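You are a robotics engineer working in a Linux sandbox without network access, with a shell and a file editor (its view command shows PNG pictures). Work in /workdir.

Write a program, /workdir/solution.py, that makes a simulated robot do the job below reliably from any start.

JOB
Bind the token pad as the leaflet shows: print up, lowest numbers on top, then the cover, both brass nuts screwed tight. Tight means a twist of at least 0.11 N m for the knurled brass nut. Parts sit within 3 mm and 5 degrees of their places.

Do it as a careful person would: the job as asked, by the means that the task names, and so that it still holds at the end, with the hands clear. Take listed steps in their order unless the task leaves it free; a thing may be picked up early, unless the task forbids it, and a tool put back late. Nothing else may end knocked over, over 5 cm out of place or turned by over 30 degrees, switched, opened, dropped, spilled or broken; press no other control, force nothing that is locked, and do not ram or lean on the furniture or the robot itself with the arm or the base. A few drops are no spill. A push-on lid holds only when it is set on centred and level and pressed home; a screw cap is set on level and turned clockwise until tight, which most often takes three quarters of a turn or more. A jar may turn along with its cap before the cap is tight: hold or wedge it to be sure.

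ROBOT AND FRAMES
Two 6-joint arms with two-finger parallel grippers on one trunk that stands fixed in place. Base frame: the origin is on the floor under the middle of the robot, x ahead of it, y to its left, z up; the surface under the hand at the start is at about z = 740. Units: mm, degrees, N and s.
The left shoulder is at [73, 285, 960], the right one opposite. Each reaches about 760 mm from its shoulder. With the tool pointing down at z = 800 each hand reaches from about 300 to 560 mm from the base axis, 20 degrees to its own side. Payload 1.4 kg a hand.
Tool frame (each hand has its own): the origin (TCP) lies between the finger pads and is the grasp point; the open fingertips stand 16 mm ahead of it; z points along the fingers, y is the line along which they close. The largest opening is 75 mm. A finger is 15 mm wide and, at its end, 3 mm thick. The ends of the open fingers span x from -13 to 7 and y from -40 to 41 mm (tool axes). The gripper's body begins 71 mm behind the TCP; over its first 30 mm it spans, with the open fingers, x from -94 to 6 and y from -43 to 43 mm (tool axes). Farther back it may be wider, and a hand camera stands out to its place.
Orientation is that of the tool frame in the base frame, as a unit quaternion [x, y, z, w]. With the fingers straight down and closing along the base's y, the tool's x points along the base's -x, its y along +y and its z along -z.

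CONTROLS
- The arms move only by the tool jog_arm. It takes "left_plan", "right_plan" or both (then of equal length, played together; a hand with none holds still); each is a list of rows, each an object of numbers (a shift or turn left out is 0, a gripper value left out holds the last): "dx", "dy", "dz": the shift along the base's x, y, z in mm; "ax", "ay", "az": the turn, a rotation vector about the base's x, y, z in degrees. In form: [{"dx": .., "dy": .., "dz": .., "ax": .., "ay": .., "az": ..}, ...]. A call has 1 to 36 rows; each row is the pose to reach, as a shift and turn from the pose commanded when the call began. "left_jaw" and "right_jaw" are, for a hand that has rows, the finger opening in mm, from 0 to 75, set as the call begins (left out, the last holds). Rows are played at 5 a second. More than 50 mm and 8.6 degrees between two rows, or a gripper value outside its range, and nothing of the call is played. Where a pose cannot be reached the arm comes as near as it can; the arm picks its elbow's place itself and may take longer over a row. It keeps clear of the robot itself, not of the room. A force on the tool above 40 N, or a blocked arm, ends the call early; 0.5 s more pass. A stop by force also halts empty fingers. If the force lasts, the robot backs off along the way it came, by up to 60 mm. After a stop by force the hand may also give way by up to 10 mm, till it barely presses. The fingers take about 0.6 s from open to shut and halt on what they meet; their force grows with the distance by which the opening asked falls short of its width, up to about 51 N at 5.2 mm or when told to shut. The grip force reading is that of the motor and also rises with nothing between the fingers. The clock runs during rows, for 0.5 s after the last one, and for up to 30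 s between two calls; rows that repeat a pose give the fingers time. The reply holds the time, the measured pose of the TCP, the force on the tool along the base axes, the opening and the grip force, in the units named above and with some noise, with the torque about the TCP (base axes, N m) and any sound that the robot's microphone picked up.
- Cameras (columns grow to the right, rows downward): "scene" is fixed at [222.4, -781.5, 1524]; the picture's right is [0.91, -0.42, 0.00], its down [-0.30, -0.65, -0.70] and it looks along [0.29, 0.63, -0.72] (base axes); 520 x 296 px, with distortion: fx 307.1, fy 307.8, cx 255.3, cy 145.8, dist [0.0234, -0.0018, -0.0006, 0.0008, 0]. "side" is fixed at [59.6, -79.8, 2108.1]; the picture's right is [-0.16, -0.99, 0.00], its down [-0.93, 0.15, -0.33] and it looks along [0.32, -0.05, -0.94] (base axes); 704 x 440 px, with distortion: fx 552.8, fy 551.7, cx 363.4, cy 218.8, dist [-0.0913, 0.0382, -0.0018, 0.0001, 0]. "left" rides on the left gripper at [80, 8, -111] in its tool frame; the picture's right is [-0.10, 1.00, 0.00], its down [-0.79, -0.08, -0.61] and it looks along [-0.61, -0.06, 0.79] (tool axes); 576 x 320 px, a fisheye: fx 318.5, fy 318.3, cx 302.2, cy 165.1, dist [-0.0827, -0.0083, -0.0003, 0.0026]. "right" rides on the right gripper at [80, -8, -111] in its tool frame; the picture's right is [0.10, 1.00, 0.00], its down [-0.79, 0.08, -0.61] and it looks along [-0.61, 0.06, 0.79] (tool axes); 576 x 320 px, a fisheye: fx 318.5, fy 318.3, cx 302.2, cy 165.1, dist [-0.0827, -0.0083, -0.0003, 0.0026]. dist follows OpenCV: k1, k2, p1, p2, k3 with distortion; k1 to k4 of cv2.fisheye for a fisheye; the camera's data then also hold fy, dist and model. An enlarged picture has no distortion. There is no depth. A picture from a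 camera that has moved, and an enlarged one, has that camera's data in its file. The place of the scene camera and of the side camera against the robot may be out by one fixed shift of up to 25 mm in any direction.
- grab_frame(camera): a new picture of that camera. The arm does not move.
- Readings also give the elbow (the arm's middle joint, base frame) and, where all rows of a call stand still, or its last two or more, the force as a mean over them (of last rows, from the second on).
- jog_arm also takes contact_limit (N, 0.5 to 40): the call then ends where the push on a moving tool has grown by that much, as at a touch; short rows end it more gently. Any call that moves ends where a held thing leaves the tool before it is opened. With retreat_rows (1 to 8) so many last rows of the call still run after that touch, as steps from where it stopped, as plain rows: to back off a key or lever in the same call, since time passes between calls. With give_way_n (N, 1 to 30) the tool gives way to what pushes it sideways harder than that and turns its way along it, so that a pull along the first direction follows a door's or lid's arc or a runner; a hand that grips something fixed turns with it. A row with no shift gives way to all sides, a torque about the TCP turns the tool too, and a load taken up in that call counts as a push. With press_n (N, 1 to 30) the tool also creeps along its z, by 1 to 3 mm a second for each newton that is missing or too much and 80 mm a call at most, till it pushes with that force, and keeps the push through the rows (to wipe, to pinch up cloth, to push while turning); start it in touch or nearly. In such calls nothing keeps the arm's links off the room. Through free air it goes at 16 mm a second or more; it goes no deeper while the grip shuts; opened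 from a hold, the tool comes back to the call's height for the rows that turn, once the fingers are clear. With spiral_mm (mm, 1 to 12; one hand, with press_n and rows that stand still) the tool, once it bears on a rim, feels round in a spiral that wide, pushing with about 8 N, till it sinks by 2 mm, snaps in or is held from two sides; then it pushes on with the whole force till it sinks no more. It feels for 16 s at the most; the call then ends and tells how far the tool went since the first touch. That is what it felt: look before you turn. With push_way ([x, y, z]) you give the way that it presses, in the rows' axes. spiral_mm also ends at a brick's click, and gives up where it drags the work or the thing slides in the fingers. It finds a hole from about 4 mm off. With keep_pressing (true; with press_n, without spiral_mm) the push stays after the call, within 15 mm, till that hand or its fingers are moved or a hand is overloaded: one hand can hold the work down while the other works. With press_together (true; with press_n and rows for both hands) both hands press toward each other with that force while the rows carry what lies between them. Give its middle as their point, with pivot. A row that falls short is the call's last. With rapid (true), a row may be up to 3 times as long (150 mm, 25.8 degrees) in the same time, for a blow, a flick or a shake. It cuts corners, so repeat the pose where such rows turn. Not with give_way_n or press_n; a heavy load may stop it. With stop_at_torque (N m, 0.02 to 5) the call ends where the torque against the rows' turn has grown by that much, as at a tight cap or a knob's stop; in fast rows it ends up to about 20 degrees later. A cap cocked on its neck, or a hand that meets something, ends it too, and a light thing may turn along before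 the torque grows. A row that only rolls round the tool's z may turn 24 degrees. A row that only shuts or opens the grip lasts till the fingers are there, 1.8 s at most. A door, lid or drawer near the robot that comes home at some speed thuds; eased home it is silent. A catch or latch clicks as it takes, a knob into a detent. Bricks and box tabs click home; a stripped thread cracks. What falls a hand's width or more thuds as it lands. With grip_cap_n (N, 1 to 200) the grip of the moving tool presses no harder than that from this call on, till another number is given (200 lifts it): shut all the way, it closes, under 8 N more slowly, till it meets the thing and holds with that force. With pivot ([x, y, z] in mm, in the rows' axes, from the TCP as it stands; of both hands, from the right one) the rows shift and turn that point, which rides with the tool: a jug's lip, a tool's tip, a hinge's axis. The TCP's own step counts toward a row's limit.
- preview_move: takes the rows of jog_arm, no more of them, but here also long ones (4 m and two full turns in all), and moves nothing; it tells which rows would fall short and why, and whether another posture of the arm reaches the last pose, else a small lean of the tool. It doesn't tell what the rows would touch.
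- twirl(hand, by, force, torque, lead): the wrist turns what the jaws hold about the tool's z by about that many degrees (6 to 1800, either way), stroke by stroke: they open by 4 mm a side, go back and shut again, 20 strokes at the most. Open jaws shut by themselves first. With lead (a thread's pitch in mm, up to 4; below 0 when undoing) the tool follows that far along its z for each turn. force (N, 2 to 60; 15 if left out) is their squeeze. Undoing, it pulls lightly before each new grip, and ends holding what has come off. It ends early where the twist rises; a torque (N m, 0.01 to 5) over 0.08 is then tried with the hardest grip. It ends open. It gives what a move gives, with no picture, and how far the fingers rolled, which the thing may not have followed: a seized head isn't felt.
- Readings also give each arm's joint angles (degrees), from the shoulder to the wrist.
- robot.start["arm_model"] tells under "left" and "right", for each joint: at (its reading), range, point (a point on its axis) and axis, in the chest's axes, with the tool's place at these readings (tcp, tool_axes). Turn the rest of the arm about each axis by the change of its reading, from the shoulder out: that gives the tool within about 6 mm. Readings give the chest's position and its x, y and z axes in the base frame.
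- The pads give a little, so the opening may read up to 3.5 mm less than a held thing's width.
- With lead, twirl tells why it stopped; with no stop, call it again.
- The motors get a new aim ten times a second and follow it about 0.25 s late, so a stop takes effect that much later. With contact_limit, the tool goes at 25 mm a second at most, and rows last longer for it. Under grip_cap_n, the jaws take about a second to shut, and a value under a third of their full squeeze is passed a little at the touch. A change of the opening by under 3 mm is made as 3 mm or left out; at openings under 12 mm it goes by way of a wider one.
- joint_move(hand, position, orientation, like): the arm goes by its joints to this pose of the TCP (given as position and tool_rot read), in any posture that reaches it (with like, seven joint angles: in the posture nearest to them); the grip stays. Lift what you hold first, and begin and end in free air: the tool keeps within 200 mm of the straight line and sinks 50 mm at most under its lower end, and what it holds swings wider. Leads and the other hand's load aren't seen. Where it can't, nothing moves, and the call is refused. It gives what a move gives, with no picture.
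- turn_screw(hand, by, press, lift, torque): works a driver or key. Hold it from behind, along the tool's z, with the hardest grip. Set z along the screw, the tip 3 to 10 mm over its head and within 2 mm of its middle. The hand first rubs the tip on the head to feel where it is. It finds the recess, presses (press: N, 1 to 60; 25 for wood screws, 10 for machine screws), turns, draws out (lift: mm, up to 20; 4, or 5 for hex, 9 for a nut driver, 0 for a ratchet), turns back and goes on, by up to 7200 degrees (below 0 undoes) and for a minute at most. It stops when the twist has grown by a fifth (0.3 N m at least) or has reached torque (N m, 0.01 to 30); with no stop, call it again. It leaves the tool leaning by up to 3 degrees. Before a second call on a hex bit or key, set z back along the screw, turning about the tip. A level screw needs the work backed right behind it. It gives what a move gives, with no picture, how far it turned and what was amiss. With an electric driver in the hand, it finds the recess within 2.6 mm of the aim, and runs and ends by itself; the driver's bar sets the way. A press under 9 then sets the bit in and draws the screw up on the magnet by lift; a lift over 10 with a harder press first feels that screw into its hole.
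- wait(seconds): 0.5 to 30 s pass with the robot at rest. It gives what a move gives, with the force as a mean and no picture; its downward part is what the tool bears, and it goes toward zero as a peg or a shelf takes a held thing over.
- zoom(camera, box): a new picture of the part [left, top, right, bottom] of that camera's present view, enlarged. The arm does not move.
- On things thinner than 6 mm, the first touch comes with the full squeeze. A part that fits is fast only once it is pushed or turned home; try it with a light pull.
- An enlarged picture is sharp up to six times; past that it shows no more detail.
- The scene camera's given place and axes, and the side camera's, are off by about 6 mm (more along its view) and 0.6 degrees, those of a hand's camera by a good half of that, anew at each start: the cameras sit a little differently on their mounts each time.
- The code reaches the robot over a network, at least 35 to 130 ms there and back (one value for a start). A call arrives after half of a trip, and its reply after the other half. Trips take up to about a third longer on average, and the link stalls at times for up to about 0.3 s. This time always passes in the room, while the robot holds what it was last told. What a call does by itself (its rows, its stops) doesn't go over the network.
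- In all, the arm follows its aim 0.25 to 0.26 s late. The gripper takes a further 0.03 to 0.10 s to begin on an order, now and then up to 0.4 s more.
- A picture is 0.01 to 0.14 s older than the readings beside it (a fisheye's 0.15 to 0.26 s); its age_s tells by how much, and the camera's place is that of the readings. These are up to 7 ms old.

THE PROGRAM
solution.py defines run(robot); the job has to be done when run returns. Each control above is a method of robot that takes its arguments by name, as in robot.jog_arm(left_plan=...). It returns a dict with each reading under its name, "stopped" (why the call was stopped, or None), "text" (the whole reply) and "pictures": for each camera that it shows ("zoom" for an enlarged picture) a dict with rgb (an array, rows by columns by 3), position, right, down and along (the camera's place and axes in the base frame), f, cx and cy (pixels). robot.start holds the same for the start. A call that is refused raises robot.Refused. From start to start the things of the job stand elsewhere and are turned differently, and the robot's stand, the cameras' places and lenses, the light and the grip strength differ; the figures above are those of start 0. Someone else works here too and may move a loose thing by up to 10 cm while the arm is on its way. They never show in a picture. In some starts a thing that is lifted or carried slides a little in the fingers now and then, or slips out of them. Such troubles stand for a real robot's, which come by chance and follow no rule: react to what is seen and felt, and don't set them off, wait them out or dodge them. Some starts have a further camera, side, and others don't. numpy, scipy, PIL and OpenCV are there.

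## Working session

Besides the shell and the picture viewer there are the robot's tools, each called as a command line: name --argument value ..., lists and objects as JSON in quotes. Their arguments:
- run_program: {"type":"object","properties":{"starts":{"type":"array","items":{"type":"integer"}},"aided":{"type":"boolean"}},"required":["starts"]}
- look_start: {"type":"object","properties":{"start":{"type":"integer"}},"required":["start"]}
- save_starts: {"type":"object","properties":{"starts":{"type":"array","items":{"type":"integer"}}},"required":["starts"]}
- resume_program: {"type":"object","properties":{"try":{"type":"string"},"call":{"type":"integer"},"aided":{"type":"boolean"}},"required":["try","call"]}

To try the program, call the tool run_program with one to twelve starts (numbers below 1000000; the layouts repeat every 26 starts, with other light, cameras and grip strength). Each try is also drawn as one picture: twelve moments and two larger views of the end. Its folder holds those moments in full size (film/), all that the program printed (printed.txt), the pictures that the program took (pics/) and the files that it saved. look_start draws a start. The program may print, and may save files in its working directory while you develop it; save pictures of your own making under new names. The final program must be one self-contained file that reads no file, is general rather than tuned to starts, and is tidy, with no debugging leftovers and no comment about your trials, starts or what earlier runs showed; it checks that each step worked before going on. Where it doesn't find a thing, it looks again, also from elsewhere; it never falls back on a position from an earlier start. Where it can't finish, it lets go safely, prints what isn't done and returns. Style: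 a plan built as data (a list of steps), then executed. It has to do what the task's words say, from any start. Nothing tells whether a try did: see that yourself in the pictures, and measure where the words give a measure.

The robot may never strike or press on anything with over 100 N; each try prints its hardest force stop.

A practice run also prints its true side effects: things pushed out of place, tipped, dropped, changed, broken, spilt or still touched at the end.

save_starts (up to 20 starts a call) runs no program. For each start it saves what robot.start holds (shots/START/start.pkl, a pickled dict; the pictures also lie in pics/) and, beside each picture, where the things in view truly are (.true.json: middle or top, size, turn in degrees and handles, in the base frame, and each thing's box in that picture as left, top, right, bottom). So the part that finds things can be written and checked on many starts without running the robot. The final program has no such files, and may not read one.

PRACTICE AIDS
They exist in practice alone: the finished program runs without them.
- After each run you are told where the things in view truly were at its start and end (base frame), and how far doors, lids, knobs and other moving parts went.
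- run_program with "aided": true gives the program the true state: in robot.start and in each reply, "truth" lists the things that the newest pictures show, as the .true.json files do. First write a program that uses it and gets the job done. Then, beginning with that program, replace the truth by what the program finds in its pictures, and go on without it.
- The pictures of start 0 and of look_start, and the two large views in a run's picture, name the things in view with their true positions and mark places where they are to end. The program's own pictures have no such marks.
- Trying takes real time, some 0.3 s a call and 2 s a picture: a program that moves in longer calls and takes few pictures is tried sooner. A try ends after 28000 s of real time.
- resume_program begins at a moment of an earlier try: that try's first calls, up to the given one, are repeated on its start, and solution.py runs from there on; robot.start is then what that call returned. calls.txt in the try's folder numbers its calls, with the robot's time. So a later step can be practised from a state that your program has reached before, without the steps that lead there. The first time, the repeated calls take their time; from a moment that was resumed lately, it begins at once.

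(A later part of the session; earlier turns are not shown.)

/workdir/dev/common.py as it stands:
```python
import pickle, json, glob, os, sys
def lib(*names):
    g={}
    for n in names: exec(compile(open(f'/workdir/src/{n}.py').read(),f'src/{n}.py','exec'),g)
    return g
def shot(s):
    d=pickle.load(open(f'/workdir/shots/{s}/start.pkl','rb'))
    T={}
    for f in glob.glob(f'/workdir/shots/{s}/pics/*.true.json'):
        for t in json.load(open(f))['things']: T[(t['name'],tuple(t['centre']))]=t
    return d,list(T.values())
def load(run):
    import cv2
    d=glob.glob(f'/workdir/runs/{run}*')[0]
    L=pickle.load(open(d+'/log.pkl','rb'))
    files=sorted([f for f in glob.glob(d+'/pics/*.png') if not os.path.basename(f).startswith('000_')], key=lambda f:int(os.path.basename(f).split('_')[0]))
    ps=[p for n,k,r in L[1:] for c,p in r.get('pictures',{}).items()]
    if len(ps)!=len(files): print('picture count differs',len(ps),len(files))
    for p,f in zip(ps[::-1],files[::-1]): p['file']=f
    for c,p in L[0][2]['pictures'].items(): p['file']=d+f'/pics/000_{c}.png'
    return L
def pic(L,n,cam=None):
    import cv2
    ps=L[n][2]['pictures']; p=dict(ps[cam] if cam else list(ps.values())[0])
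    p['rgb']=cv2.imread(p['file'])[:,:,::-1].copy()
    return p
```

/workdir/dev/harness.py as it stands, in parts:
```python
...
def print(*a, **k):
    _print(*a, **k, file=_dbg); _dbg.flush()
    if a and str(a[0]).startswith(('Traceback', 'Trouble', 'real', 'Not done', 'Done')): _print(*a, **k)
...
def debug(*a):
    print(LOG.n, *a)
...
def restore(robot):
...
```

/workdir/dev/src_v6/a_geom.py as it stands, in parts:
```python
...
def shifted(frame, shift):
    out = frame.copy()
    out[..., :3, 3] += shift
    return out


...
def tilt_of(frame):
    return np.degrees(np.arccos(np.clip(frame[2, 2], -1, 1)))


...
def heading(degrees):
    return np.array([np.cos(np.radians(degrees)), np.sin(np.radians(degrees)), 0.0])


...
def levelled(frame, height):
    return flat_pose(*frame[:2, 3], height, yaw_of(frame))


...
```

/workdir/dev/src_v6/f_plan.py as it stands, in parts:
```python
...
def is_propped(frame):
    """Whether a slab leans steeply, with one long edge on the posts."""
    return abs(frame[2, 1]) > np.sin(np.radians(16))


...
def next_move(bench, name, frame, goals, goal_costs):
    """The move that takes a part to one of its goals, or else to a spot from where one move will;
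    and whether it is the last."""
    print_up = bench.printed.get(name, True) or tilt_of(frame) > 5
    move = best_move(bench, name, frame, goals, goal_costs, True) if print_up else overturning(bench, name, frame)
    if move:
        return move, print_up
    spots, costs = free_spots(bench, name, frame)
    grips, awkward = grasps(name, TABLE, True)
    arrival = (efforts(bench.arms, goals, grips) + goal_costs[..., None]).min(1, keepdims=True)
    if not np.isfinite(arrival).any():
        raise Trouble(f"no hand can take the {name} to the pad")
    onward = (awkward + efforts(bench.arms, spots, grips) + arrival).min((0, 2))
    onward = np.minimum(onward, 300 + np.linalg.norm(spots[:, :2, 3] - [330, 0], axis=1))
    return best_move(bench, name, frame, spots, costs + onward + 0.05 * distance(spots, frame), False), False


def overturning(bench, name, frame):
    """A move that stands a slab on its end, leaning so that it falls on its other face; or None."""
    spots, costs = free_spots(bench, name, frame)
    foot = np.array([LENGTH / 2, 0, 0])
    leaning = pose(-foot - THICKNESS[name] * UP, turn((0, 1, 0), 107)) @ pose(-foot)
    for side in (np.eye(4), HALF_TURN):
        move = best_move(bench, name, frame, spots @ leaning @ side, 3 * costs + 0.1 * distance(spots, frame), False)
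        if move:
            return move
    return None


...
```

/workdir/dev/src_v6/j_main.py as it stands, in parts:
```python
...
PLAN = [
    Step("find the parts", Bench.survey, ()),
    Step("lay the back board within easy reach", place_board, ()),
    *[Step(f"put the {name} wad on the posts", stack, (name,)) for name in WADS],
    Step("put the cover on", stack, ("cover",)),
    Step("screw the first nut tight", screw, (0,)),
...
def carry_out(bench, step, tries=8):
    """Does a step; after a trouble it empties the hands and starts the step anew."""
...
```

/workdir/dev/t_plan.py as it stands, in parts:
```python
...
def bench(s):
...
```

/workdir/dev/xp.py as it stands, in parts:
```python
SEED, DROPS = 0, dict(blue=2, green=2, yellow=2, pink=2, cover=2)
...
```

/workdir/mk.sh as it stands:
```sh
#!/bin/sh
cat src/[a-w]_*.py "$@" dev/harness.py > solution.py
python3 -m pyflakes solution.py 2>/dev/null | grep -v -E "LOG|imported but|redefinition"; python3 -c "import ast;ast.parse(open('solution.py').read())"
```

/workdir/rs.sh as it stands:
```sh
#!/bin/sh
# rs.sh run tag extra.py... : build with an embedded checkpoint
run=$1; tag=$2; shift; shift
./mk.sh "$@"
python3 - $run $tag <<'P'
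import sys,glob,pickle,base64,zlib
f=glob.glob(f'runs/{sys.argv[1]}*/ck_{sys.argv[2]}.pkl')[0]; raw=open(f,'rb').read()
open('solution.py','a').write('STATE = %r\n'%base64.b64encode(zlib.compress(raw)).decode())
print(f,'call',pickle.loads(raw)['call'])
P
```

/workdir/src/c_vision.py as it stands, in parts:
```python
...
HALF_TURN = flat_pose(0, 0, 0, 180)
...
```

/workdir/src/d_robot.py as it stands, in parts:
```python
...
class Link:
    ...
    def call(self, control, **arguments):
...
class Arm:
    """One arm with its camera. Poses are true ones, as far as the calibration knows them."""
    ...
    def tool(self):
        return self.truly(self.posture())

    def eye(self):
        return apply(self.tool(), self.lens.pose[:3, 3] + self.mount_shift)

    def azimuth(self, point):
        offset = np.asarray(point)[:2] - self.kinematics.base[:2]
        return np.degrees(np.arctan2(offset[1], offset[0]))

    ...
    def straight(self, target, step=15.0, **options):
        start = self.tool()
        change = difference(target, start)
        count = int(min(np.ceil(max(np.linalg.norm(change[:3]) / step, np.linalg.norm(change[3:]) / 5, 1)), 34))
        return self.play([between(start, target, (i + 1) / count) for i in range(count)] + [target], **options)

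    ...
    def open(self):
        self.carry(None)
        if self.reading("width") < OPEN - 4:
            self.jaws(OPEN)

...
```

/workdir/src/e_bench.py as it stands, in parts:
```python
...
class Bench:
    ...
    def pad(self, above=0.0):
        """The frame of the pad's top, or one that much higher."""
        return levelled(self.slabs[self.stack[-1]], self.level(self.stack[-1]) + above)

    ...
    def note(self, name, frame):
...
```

run_program --starts '[40,48,49,51]' --aided true

```text
start 40: the program ran to its end; ended at 1781 s after 1076 calls; force stops 0; side effects: none; picture: runs/056_start40/film.png
truly, at the start (base frame, mm): back board middle [482.0, -190.0, 767.0], turned -93.0 degrees; blue token wad middle [665.0, 80.0, 745.0], turned 161.0 degrees; green token wad middle [489.0, -477.0, 745.0], turned -71.0 degrees; yellow token wad middle [337.0, -20.0, 745.0], turned 11.0 degrees; pink token wad middle [628.0, -400.0, 745.0], turned 72.0 degrees; red pad cover middle [607.0, -90.0, 755.0], turned -80.0 degrees; knurled brass nut middle [485.0, -43.0, 745.0], turned -89.0 degrees; knurled brass nut middle [465.0, -328.0, 745.0], turned 79.0 degrees
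truly, at the end (base frame, mm): back board middle [455.0, -166.0, 767.0], turned 104.0 degrees; blue token wad middle [456.0, -166.0, 749.0], turned -75.0 degrees; green token wad middle [456.0, -166.0, 759.0], turned 105.0 degrees; yellow token wad middle [456.0, -166.0, 769.0], turned 105.0 degrees; pink token wad middle [456.0, -166.0, 779.0], turned 105.0 degrees; red pad cover middle [455.0, -167.0, 785.0], turned 104.0 degrees; knurled brass nut middle [485.0, -43.0, 745.0], turned -89.0 degrees; knurled brass nut middle [465.0, -328.0, 745.0], turned 79.0 degrees
Trouble: the blue slipped from the right hand
Trouble: the blue slipped from the right hand
Trouble: the green slipped from the right hand
Trouble: the green slipped from the right hand
Trouble: the yellow slipped from the right hand
Trouble: the yellow slipped from the right hand
Trouble: the pink slipped from the right hand
Trouble: the pink slipped from the right hand
Trouble: the pink slipped from the right hand
Trouble: the cover slipped from the right hand
Trouble: the cover slipped from the right hand
Trouble: the cover slipped from the right hand
Trouble: the cover slipped from the right hand
Done: the pad is bound
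real 1687 calls 1076

start 48: the program ran to its end; ended at 1449 s after 824 calls; force stops 0; side effects: none; picture: runs/056_start48/film.png
truly, at the start (base frame, mm): back board middle [463.0, -104.0, 767.0], turned 64.0 degrees; blue token wad middle [603.0, 103.0, 745.0], turned -25.0 degrees; green token wad middle [368.0, -287.0, 745.0], turned -88.0 degrees; yellow token wad middle [394.0, 68.0, 745.0], turned -170.0 degrees; pink token wad middle [615.0, -313.0, 745.0], turned -148.0 degrees; red pad cover middle [572.0, -116.0, 755.0], turned -89.0 degrees; knurled brass nut middle [466.0, 321.0, 745.0], turned 39.0 degrees; knurled brass nut middle [307.0, -362.0, 745.0], turned -15.0 degrees
truly, at the end (base frame, mm): back board middle [429.0, -98.0, 767.0], turned 120.0 degrees; blue token wad middle [429.0, -97.0, 749.0], turned 120.0 degrees; green token wad middle [429.0, -98.0, 759.0], turned 120.0 degrees; yellow token wad middle [429.0, -98.0, 769.0], turned 120.0 degrees; pink token wad middle [429.0, -97.0, 779.0], turned 120.0 degrees; red pad cover middle [428.0, -98.0, 785.0], turned 120.0 degrees; knurled brass nut middle [466.0, 321.0, 745.0], turned 39.0 degrees; knurled brass nut middle [307.0, -362.0, 745.0], turned -15.0 degrees; cover rest middle [572.0, -116.0, 747.0], turned -89.0 degrees
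Trouble: the blue slipped from the right hand
Trouble: the blue slipped from the right hand
Trouble: the green slipped from the right hand
Trouble: the green slipped from the right hand
Trouble: the yellow slipped from the right hand
Trouble: the yellow slipped from the right hand
Trouble: the pink slipped from the right hand
Trouble: the pink slipped from the right hand
Trouble: the cover slipped from the right hand
Trouble: the cover slipped from the right hand
Done: the pad is bound
real 1248 calls 824

start 49: the program ran to its end; ended at 1763 s after 1006 calls; force stops 0; side effects: none; picture: runs/056_start49/film.png
truly, at the start (base frame, mm): back board middle [424.0, 137.0, 767.0], turned 173.0 degrees; blue token wad middle [481.0, 21.0, 745.0], turned -154.0 degrees; green token wad middle [419.0, -198.0, 745.0], turned -147.0 degrees; yellow token wad middle [373.0, 333.0, 745.0], turned -151.0 degrees; pink token wad middle [683.0, -328.0, 745.0], turned -71.0 degrees; red pad cover middle [615.0, 12.0, 755.0], turned -91.0 degrees; knurled brass nut middle [667.0, 318.0, 745.0], turned 22.0 degrees; knurled brass nut middle [359.0, -381.0, 745.0], turned -68.0 degrees; cover rest middle [615.0, 12.0, 747.0], turned -91.0 degrees
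truly, at the end (base frame, mm): back board middle [363.0, 178.0, 767.0], turned 32.0 degrees; blue token wad middle [362.0, 177.0, 749.0], turned 31.0 degrees; green token wad middle [362.0, 177.0, 759.0], turned 31.0 degrees; yellow token wad middle [362.0, 177.0, 769.0], turned 32.0 degrees; pink token wad middle [362.0, 177.0, 779.0], turned 31.0 degrees; red pad cover middle [363.0, 177.0, 785.0], turned 32.0 degrees; knurled brass nut middle [667.0, 318.0, 745.0], turned 22.0 degrees; knurled brass nut middle [359.0, -381.0, 745.0], turned -68.0 degrees
Trouble: the blue slipped from the left hand
Trouble: the blue slipped from the left hand
Trouble: the green slipped from the left hand
Trouble: the green slipped from the left hand
Trouble: the yellow slipped from the left hand
Trouble: the yellow slipped from the left hand
Trouble: the pink slipped from the left hand
Trouble: the pink slipped from the left hand
Trouble: the pink slipped from the left hand
Trouble: the pink slipped from the left hand
Trouble: the cover slipped from the left hand
Trouble: the cover slipped from the left hand
Trouble: the cover slipped from the left hand
Done: the pad is bound
real 1566 calls 1006

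start 51: the program ran to its end; ended at 1415 s after 881 calls; force stops 0; side effects: none; picture: runs/056_start51/film.png
truly, at the start (base frame, mm): back board middle [474.0, 164.0, 767.0], turned -167.0 degrees; blue token wad middle [550.0, 17.0, 745.0], turned 177.0 degrees; green token wad middle [476.0, -229.0, 745.0], turned -41.0 degrees; yellow token wad middle [716.0, 185.0, 745.0], turned 2.0 degrees; pink token wad middle [451.0, -70.0, 745.0], turned 3.0 degrees; red pad cover middle [623.0, -130.0, 755.0], turned -111.0 degrees; knurled brass nut middle [480.0, 245.0, 745.0], turned 122.0 degrees; knurled brass nut middle [653.0, -278.0, 745.0], turned -62.0 degrees
truly, at the end (base frame, mm): back board middle [382.0, 147.0, 767.0], turned 89.0 degrees; blue token wad middle [381.0, 147.0, 749.0], turned 89.0 degrees; green token wad middle [382.0, 147.0, 759.0], turned 89.0 degrees; yellow token wad middle [382.0, 147.0, 769.0], turned 89.0 degrees; pink token wad middle [382.0, 148.0, 779.0], turned 89.0 degrees; red pad cover middle [382.0, 147.0, 785.0], turned 89.0 degrees; knurled brass nut middle [480.0, 245.0, 745.0], turned 122.0 degrees; knurled brass nut middle [653.0, -278.0, 745.0], turned -62.0 degrees
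Trouble: the blue slipped from the left hand
Trouble: the blue isn't where it was
Trouble: the blue slipped from the left hand
Trouble: the green slipped from the left hand
Trouble: the green slipped from the left hand
Trouble: the yellow slipped from the left hand
Trouble: the yellow slipped from the left hand
Trouble: the pink slipped from the left hand
Trouble: the pink slipped from the left hand
Trouble: the cover slipped from the left hand
Trouble: the cover slipped from the left hand
Trouble: the cover slipped from the left hand
Done: the pad is bound
real 1237 calls 881
```

```bash
cd /workdir && awk '/CHECKPOINT back1/{f=1} /CHECKPOINT blue2/{f=0} f' runs/056_start40/dbg.txt | grep -E "DROP|Trouble|move|slide|STOPPED|fit blue True.*\[6|lowered|shut" | cut -c1-150 | sed -n 6,50p
```

```text
134 fit blue True [1.   0.88 0.64 0.57 0.81 0.31] [658.84  81.92 827.02] 161.62 tilt 2.0 []
140 lowered [-1.29 -0.63  1.41  0.18  0.    0.19] [ 0.1 -0.8  1. ]
147 fit blue True [1.   0.83 1.   1.   1.   1.  ] [ 309.57 -243.18  751.32] 119.89 tilt 0.24 [6.   0.78 0.09]
147 move blue True right 5 grip [-0.99  0.    8.96] 180 8 to [ 430.15 -180.49  753.7 ] 120 stance 0
151 fit blue True [1. 1. 1. 1. 1. 1.] [ 309.02 -241.62  749.76] 119.93 tilt 0.32 [6.   0.58 0.14]
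154 fit blue True [1. 1. 1. 1. 1. 1.] [ 309.17 -241.47  749.71] 120.01 tilt 0.24 [6.   0.61 0.14]
156 shut [-0.23  1.17  1.51  0.25  0.14 -0.32] 53.7 16.5
173 DROP blue [10.  8.  9.] -> [  4. -38.   8.] yaw -1 tilt 174
Trouble: the blue slipped from the right hand
177 fit blue True [0.5  1.   1.   0.95 1.   1.  ] [ 460.6  -158.19  752.6 ] -61.26 tilt 5.64 [6.   1.   0.01]
177 move blue True right 12 grip [20.  0.  8.] 180 0 to [ 429.59 -180.03  753.7 ] 120 stance 0
180 fit blue True [0.88 1.   1.   1.   1.   1.  ] [ 460.72 -158.99  752.6 ] -61.2 tilt 5.62 [6.   1.   0.01]
183 fit blue True [1. 1. 1. 1. 1. 1.] [ 460.55 -158.92  752.55] -61.25 tilt 5.68 [6.   1.   0.01]
185 shut [ 0.81  0.97 -1.25  0.42  0.16  0.05] 53.7 16.8
203 DROP blue [-29. -24.  19.] -> [-30. -29.   9.] yaw -179 tilt 172
Trouble: the blue slipped from the right hand
207 fit blue True [1.  0.5 1.  1.  1.  1. ] [ 469.71 -191.41  753.75] 120.72 tilt 8.39 [6.   1.   0.01]
207 move blue True right 13 grip [0.99 0.   8.96] 360 8 to [ 430.32 -179.66  753.7 ] 121 stance 0
210 fit blue True [1. 1. 1. 1. 1. 1.] [ 469.3  -191.88  753.5 ] 120.77 tilt 8.12 [6.   1.   0.01]
213 fit blue True [1. 1. 1. 1. 1. 1.] [ 469.44 -191.57  753.71] 120.72 tilt 7.97 [6.   1.   0.01]
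215 shut [ 1.44  0.45 -1.26  0.35 -0.05 -0.02] 53.7 16.2
258 lowered [ 1.65  0.29  4.87  0.99 -0.14 -0.21] [-1.1 -0.6 -0.6]
265 fit blue True [0.88 1.   0.93 1.   0.31 0.75] [ 431.38 -179.36  753.88] 120.11 tilt 0.4 [6.   1.   0.03]
```

```bash
cd /workdir && python3 - <<'E'
from dev.sub import sub
sub('src/f_plan.py',
('''    print_up = bench.printed.get(name, True) or tilt_of(frame) > 5
''','''    print_up = bench.printed.get(name, True)
'''),
('''    for side in (np.eye(4), HALF_TURN):
        move = best_move''','''    for side in () if is_propped(frame) else (np.eye(4), HALF_TURN):
        move = best_move'''))
E
cat > dev/x25.py <<'E'

def run(robot):
    b = restore(robot)
    b.note(NAME, levelled(b.pad(), 750))
    carry_out(b, PLAN[STEP], 4)
E
printf "\nNAME, STEP = 'blue', 2\n" > dev/xq.py; ./rs.sh 056_start40 back1 dev/xq.py dev/x25.py; sed -n 170,176p runs/056_start40/calls.txt | cut -c1-100
```

```text
runs/056_start40/ck_back1.pkl call 117
170 227.7 s jog_arm
171 229.6 s jog_arm
172 230.8 s jog_arm
173 230.8 s grab_frame
174 231.8 s jog_arm
175 237.0 s jog_arm
176 238.0 s wait
```

resume_program --try "056_start40" --call 173 --aided true

```text
start 40: the program ran to its end; ended at 440 s after 106 calls; force stops 0; side effects: none; picture: runs/057_start40/film.png
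truly, at the start (base frame, mm): back board middle [482.0, -190.0, 767.0], turned -93.0 degrees; blue token wad middle [665.0, 80.0, 745.0], turned 161.0 degrees; green token wad middle [489.0, -477.0, 745.0], turned -71.0 degrees; yellow token wad middle [337.0, -20.0, 745.0], turned 11.0 degrees; pink token wad middle [628.0, -400.0, 745.0], turned 72.0 degrees; red pad cover middle [607.0, -90.0, 755.0], turned -80.0 degrees; knurled brass nut middle [485.0, -43.0, 745.0], turned -89.0 degrees; knurled brass nut middle [465.0, -328.0, 745.0], turned 79.0 degrees
truly, at the end (base frame, mm): back board middle [432.0, -182.0, 767.0], turned 120.0 degrees; blue token wad middle [432.0, -181.0, 749.0], turned 120.0 degrees; green token wad middle [489.0, -477.0, 745.0], turned -71.0 degrees; yellow token wad middle [337.0, -20.0, 745.0], turned 11.0 degrees; pink token wad middle [628.0, -400.0, 745.0], turned 72.0 degrees; red pad cover middle [607.0, -90.0, 755.0], turned -80.0 degrees; knurled brass nut middle [485.0, -43.0, 745.0], turned -89.0 degrees; knurled brass nut middle [465.0, -328.0, 745.0], turned 79.0 degrees; cover rest middle [607.0, -90.0, 747.0], turned -80.0 degrees; leaflet middle [864.0, -205.0, 873.0], turned -88.0 degrees
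Trouble: the blue isn't where it was
real 184 calls 106
```

```bash
cd /workdir && grep -E "DROP|Trouble|move|slide|STOPPED|fit blue True.*\[6|lowered|shut|RESULT" runs/057_start40/dbg.txt | cut -c1-150 | head -24
```

```text
3 fit blue True [0.83 0.96 1.   1.   1.   1.  ] [ 460.49 -158.41  752.75] -61.25 tilt 5.64 [6.   1.   0.01]
3 move blue False left 86 grip [-46.36   0.     8.26] 360 45 to [336.54 225.96 811.72] 60 stance 0
8 fit blue True [1.   1.   1.   1.   1.   0.94] [ 460.8  -158.39  754.18] -61.2 tilt 5.84 [6.   1.   0.01]
11 fit blue True [1.   1.   1.   1.   1.   0.94] [ 461.76 -158.24  753.91] -61.1 tilt 5.79 [6.   1.   0.01]
15 shut [ 0.12 -0.27 -1.22  0.12  0.05  0.33] 53.4 16.9
22 lowered [-0.02 -0.18  0.49  0.07 -0.33 -0.22] [-1.   0.   0.1]
26 fit blue True [0.   1.   0.45 0.43 1.   0.  ] [308.07 175.82 750.55] -119.75 tilt 0.55 [6.   0.72 0.11]
26 move blue True right 28 grip [22.02 -0.    9.31] 180 16 to [ 430.15 -180.49  753.7 ] 120 stance 0
30 fit blue True [1.   0.96 1.   1.   1.   1.  ] [307.48 175.29 750.73] -120.33 tilt 0.41 [6.   0.61 0.15]
33 fit blue True [0.96 0.25 1.   0.98 1.   1.  ] [326.29 233.72 750.13] -121.11 tilt 0.36 [6.   0.64 0.14]
Trouble: the blue isn't where it was
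39 fit blue True [1.   0.42 1.   1.   1.   1.  ] [327.82 232.64 750.16] -121.12 tilt 0.04 [6.   0.67 0.12]
39 move blue False left 17 grip [0. 0. 8.] 180 0 to [310. 120. 750.] -120 stance 0
42 fit blue True [1. 1. 1. 1. 1. 1.] [328.17 231.57 749.72] -121.13 tilt 0.31 [6.   0.67 0.12]
45 fit blue True [1.   0.96 1.   1.   1.   1.  ] [327.63 232.17 749.73] -121.14 tilt 0.25 [6.   0.67 0.12]
47 shut [-0.97  0.59 -1.31  0.33 -0.    0.12] 53.7 15.7
56 lowered [ 0.43 -0.48  1.11 -0.12 -0.25  0.18] [-0.6  0.5  0.1]
62 fit blue True [1. 1. 1. 1. 1. 1.] [311.17 119.68 749.92] -119.84 tilt 0.2 [6.   0.69 0.12]
62 move blue True right 10 grip [ 2.02 -0.    9.31] 180 16 to [ 430.15 -180.49  753.7 ] 120 stance 0
66 fit blue True [1.   0.83 1.   1.   1.   1.  ] [311.17 120.15 749.45] -120.07 tilt 0.25 [6.   0.61 0.14]
69 fit blue True [1.   0.79 1.   1.   1.   1.  ] [310.93 120.1  749.88] -120.08 tilt 0.26 [6.   0.64 0.14]
73 shut [-1.26 -1.14 -1.48  0.16  0.4   0.39] 53.4 17.2
97 RESULT blue PASS [20.29 19.51] [ 1.5  0.3 -0.2]
98 lowered [ 1.74  0.83  4.05  0.23 -0.43 -0.12] [ 0.6 -1.5  0.1]
```

View /workdir/runs/057_start40/film.png

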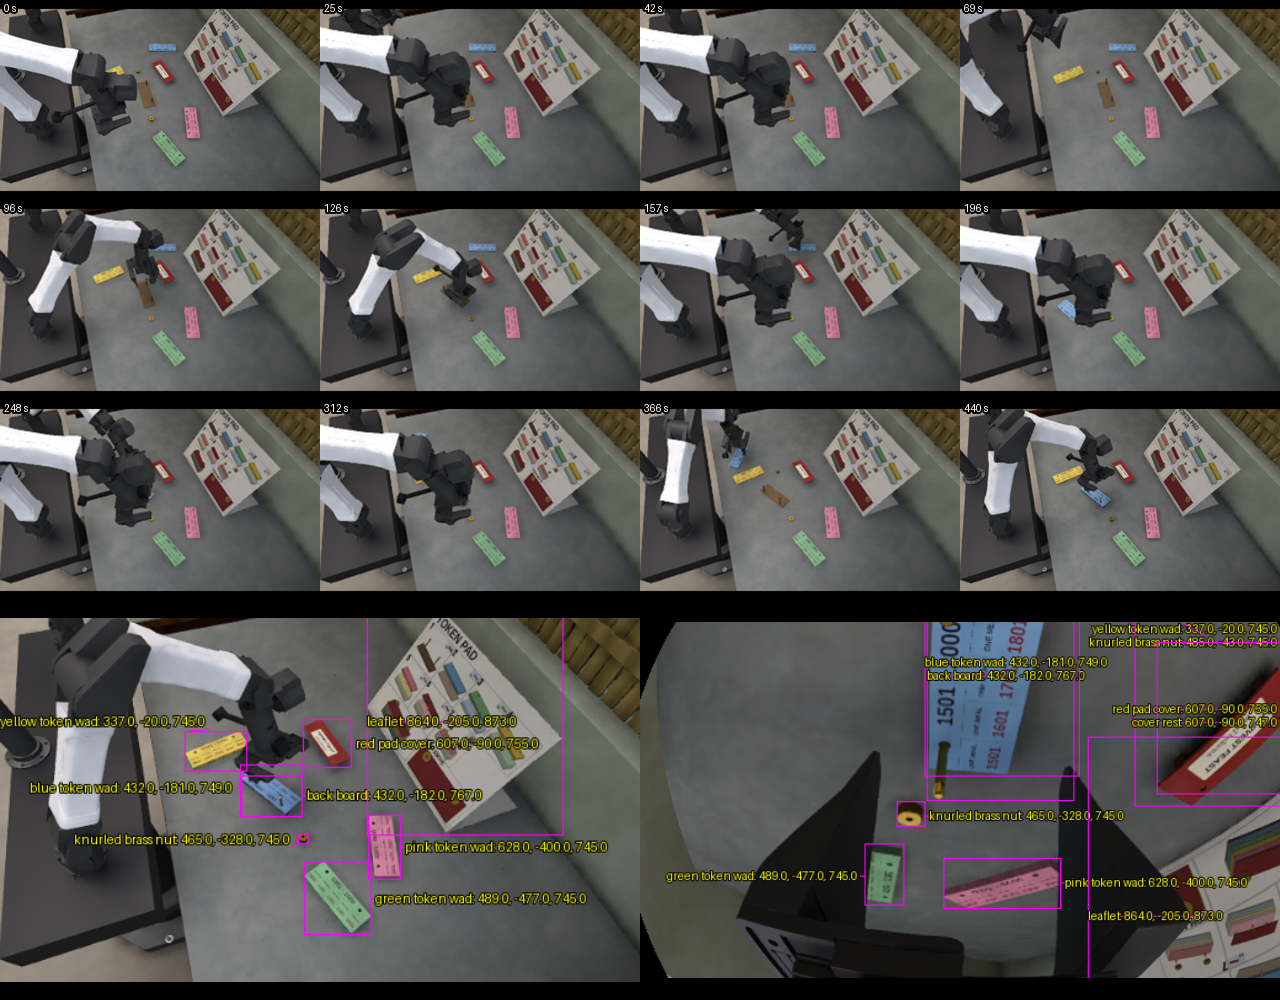

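```bash
cd /workdir && grep -l "nut slipped\|nut doesn't sit" runs/0{38,40,47,55}*/dbg.txt; grep -h "slipped\|slid to" runs/0{38,40,47,55}*/dbg.txt | sed 's/from the.*//' | sort | uniq -c
cat > dev/xnd.py <<'E'

_rng = np.random.default_rng(SEED)
def _report(arm, tag):
    r = arm.link.robot.grab_frame(camera='scene')
    debug('DROP', tag, [(np.round(t['centre']).tolist(), t['tilt']) for t in r['truth'] if 'nut' in t['name']])
_settle, _travel, _count = Arm.settle, Arm.travel, [0]
def _dropping(self, target, points, tolerance, tries=10):
    if self.part != 'nut' or _count[0] >= len(KINDS) or KINDS[_count[0]] != 's':
        return _settle(self, target, points, tolerance, tries)
    _count[0] += 1
    _settle(self, target, points, tolerance, 1)
    shift = np.array([*_rng.normal(0, 7, 2), _rng.uniform(0, 20)])
    self.straight(shifted(self.tool(), shift), 8)
    self.link.call('jog_arm', **{f'{self.hand}_plan': [{}] * 6, f'{self.hand}_jaw': 75.0})
    self.link.call('jog_arm', **{f'{self.hand}_plan': [{'dz': 25}, {'dz': 50}, {'dz': 50}]})
    _report(self, shift.round())
    self.straight(self.tool())
def _losing(self, target):
    if self.part != 'nut' or _count[0] >= len(KINDS) or KINDS[_count[0]] != 't':
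        return _travel(self, target)
    _count[0] += 1
    way = heading(self.azimuth(self.tool()[:3, 3]) + _rng.choice([-90, 90]))
    rows = [dict(dx=float(way[0] * d), dy=float(way[1] * d), ax=float(way[0] * d / 6), ay=float(way[1] * d / 6)) for d in (35, 70, 105, 120, 120, 120)]
    self.link.call('jog_arm', **{f'{self.hand}_plan': rows, f'{self.hand}_jaw': 24.0})
    self.link.call('wait', seconds=2)
    _report(self, 'travel')
    self.straight(self.tool())
Arm.settle, Arm.travel = _dropping, _losing
def run_down(bench, arm, post, centre):
    debug('SET'); raise SystemError
def run(robot):
    b = restore(robot)
    carry_out(b, PLAN[7], len(KINDS) + 3)
E
printf "\nSEED, KINDS = 1, 'stsstss'\n" > dev/xq.py; ./rs.sh 055_start54 cover6 dev/xq.py dev/xnd.py
```

```text
runs/055_start52/dbg.txt
      1 Trouble: the blue has slid to the fingers' ends
      6 Trouble: the blue slipped 
      3 Trouble: the board slipped 
      2 Trouble: the cover slipped 
      1 Trouble: the green slipped 
      8 Trouble: the nut slipped 
      4 Trouble: the pink slipped 
      2 Trouble: the yellow slipped 
runs/055_start54/ck_cover6.pkl call 392
```

resume_program --try "055_start54" --call 392 --aided true

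```text
start 54: the program ran to its end; ended at 929 s after 222 calls; force stops 0; side effects: none; picture: runs/058_start54/film.png
truly, at the start (base frame, mm): back board middle [316.0, -337.0, 767.0], turned 105.0 degrees; blue token wad middle [452.0, -141.0, 745.0], turned 34.0 degrees; green token wad middle [487.0, -300.0, 745.0], turned -138.0 degrees; yellow token wad middle [472.0, 51.0, 745.0], turned -65.0 degrees; pink token wad middle [638.0, -368.0, 745.0], turned -108.0 degrees; red pad cover middle [628.0, -160.0, 755.0], turned -111.0 degrees; knurled brass nut middle [564.0, 122.0, 745.0], turned -25.0 degrees; knurled brass nut middle [567.0, -490.0, 745.0], turned 15.0 degrees; cover rest middle [628.0, -160.0, 747.0], turned -111.0 degrees
truly, at the end (base frame, mm): back board middle [349.0, -346.0, 767.0], turned -89.0 degrees; blue token wad middle [349.0, -346.0, 749.0], turned -89.0 degrees; green token wad middle [349.0, -346.0, 759.0], turned -89.0 degrees; yellow token wad middle [349.0, -346.0, 769.0], turned -89.0 degrees; pink token wad middle [349.0, -346.0, 779.0], turned -89.0 degrees; red pad cover middle [349.0, -346.0, 790.0], turned -89.0 degrees; knurled brass nut middle [561.0, 124.0, 745.0], turned -19.0 degrees; knurled brass nut middle [372.0, -284.0, 795.0], turned 2.0 degrees; cover rest middle [628.0, -160.0, 747.0], turned -111.0 degrees; leaflet middle [824.0, -116.0, 873.0], turned -86.0 degrees
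Trouble: the nut slipped from the right hand
Trouble: the nut slipped from the left hand
Trouble: the nut slipped from the right hand
Trouble: the nut isn't where it was
Trouble: the nut isn't where it was
Trouble: the nut isn't where it was
Trouble: the nut isn't where it was
Trouble: the nut isn't where it was
Trouble: the nut isn't where it was
Trouble: the nut isn't where it was
real 282 calls 222
```

```bash
cd /workdir && grep -E "DROP|Trouble|move|slide|STOPPED|shut|RESULT|SET" $(ls -d runs/* | tail -1)/dbg.txt | cut -c1-140 | head -50
```

```text
8 move nut False right 24 grip [-1.83  3.17  9.91] 300 28 to [ 520. -360.  751.] 120 stance 0
16 shut [ 0.79 -0.15  0.5  -0.17 -0.34  0.2 ] 19.1 51.0
33 move nut True right 0 grip [0.  0.  8.5] 60 0 to [ 374.5  -291.46  806.  ] -100 stance 0
41 shut [-1.18 -0.07 -1.47  0.03 -0.06 -0.03] 20.6 51.1
56 DROP [2. 6. 3.] [([564.0, 122.0, 745.0], 0), ([384.0, -284.0, 795.0], 90)]
Trouble: the nut slipped from the right hand
67 move nut False left 26 grip [-2.81  2.36  9.91] 320 28 to [430.   0. 751.] 0 stance 0
77 shut [ 0.51  0.34 -2.08  0.12 -0.03  0.2 ] 19.3 51.1
86 DROP travel [([561.0, 124.0, 745.0], 0), ([384.0, -284.0, 795.0], 90)]
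Trouble: the nut slipped from the left hand
97 move nut True right 0 grip [0.  0.  8.5] 360 0 to [ 373.59 -290.72  806.  ] 40 stance 0
105 shut [-1.25  0.18 -1.01  0.    0.24 -0.26] 10.3 50.9
Trouble: the nut slipped from the right hand
118 move nut True right 0 grip [0.  0.  8.5] 40 0 to [ 363.93 -295.25  806.  ] 40 stance 0
Trouble: the nut isn't where it was
134 move nut True right 0 grip [0.  0.  8.5] 40 0 to [ 366.04 -295.16  806.  ] 40 stance 0
Trouble: the nut isn't where it was
151 move nut True right 0 grip [0.  0.  8.5] 40 0 to [ 365.9  -295.46  806.  ] 40 stance 0
Trouble: the nut isn't where it was
167 move nut True right 0 grip [0.  0.  8.5] 40 0 to [ 365.78 -295.36  806.  ] 40 stance 0
Trouble: the nut isn't where it was
183 move nut True right 0 grip [0.  0.  8.5] 40 0 to [ 366.17 -295.59  806.  ] 40 stance 0
Trouble: the nut isn't where it was
201 move nut True right 0 grip [0.  0.  8.5] 40 0 to [ 366.1  -295.48  806.  ] 40 stance 0
Trouble: the nut isn't where it was
219 move nut True right 0 grip [0.  0.  8.5] 40 0 to [ 366.12 -295.28  806.  ] 40 stance 0
Trouble: the nut isn't where it was
```

```bash
cd /workdir/dev && grep -E " round " ../runs/058_start54/dbg.txt | awk '$1>56 && $1<125' | cut -c1-100; python3 v2.py 058_start54 4 0.45 1.3 57-63 98-118
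```

```text
62 round [ 382.16 -285.64  803.12] tilt 0.0 score 0.55 found 0.5 err 0.264
65 round [ 384.51 -285.77  797.88] tilt 0.0 score 0.53 found 0.47 err 0.282
67 round [567.8  124.01 747.9 ] tilt 0.0 score 0.93 found 1.0 err 0.07
71 round [563.91 121.54 752.23] tilt 0.0 score 0.95 found 0.99 err 0.093
74 round [564.13 123.64 752.39] tilt 0.0 score 0.96 found 1.0 err 0.025
79 round [565.11 123.69 752.37] tilt 0.0 score 0.93 found 0.67 err 0.013
83 round [561.33 124.36 829.29] tilt 1.05 score 0.93 found 0.64 err 0.023
94 round [ 383.89 -285.54  800.53] tilt 0.0 score 0.56 found 0.53 err 0.203
97 round [ 385.71 -285.83  796.24] tilt 0.0 score 0.52 found 0.46 err 0.394
100 round [ 385.66 -285.55  797.1 ] tilt 0.0 score 0.52 found 0.5 err 0.27
103 round [ 385.67 -285.79  796.63] tilt 0.0 score 0.53 found 0.51 err 0.332
107 round [ 375.95 -287.89  793.66] tilt 0.0 score 0.57 found 0.35 err 0.269
117 round [ 400.7  -281.24  753.67] tilt 0.0 score 0.54 found 0.53 err 0.252
118 round [ 401.66 -281.39  751.85] tilt 0.0 score 0.55 found 0.54 err 0.281
121 round [ 377.12 -267.05  753.14] tilt 0.0 score 0.47 found 0.43 err 0.118
```

View /workdir/dev/t.png

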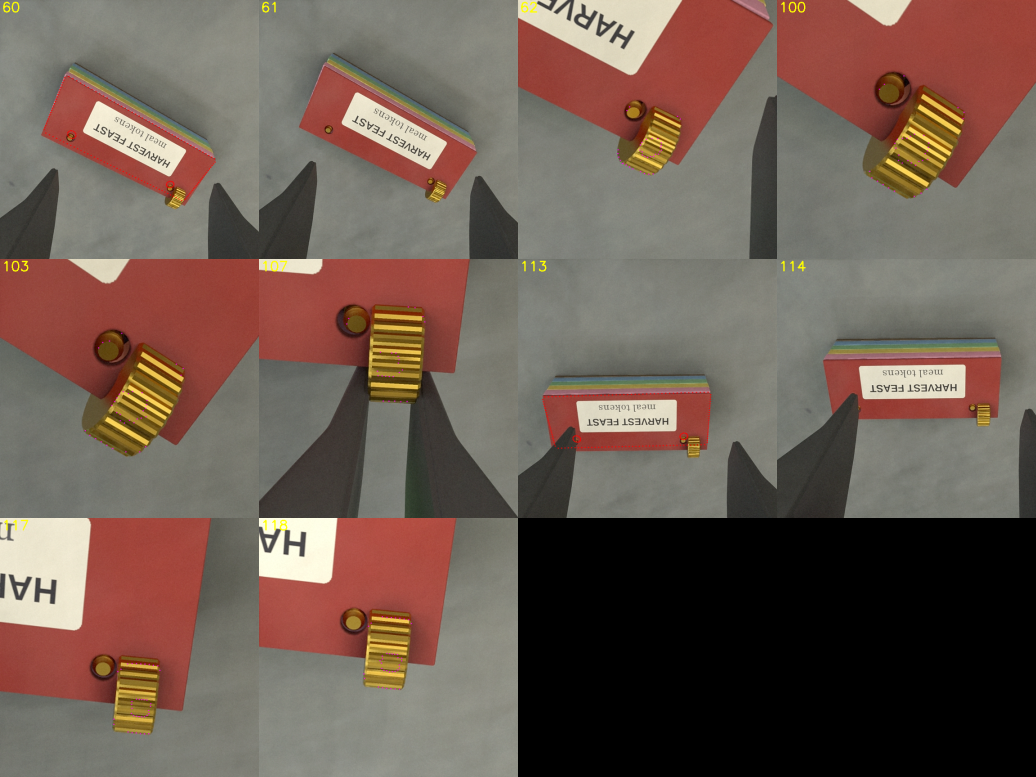

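```bash
cd /workdir && python3 - <<'E'
import re,glob,numpy as np
for f in sorted(glob.glob('runs/0[345][0578]_*/dbg.txt')):
    if f[5:8] not in('038','040','047','055'): continue
    ev=[];part=None;k=0
    for l in open(f):
        m=re.match(r'\d+ move (\w+)',l)
        if m: part=m.group(1);k=0
        if 'inhand' in l:
            v=np.array(re.search(r'\[(.*)\]',l).group(1).split(),float);k+=1
            if k>1 and (np.linalg.norm(v[:3])>1.8): ev.append(part[0].upper() if part=='nut' else part[:2])
        if 'slipped' in l: ev.append('!'+l.split()[2])
    if ev: print(f[5:16],' '.join(ev))
E
```

```text
038_start0/ !board !blue !blue gr
038_start11 gr !yellow ye co N
038_start13 !blue !pink pi
040_start27 co
040_start36 pi !cover !cover
040_start43 !green
040_start46 !blue !blue bl pi co
047_start32 gr pi pi
047_start38 co co co
047_start45 !board ye !yellow
047_start50 bl pi
055_start52 !nut !nut !nut !nut !nut !nut !nut !nut
055_start53 !board gr pi pi !pink pi !pink pi
055_start55 pi pi pi
055_start56 N
055_start57 !blue bl bl !pink
```

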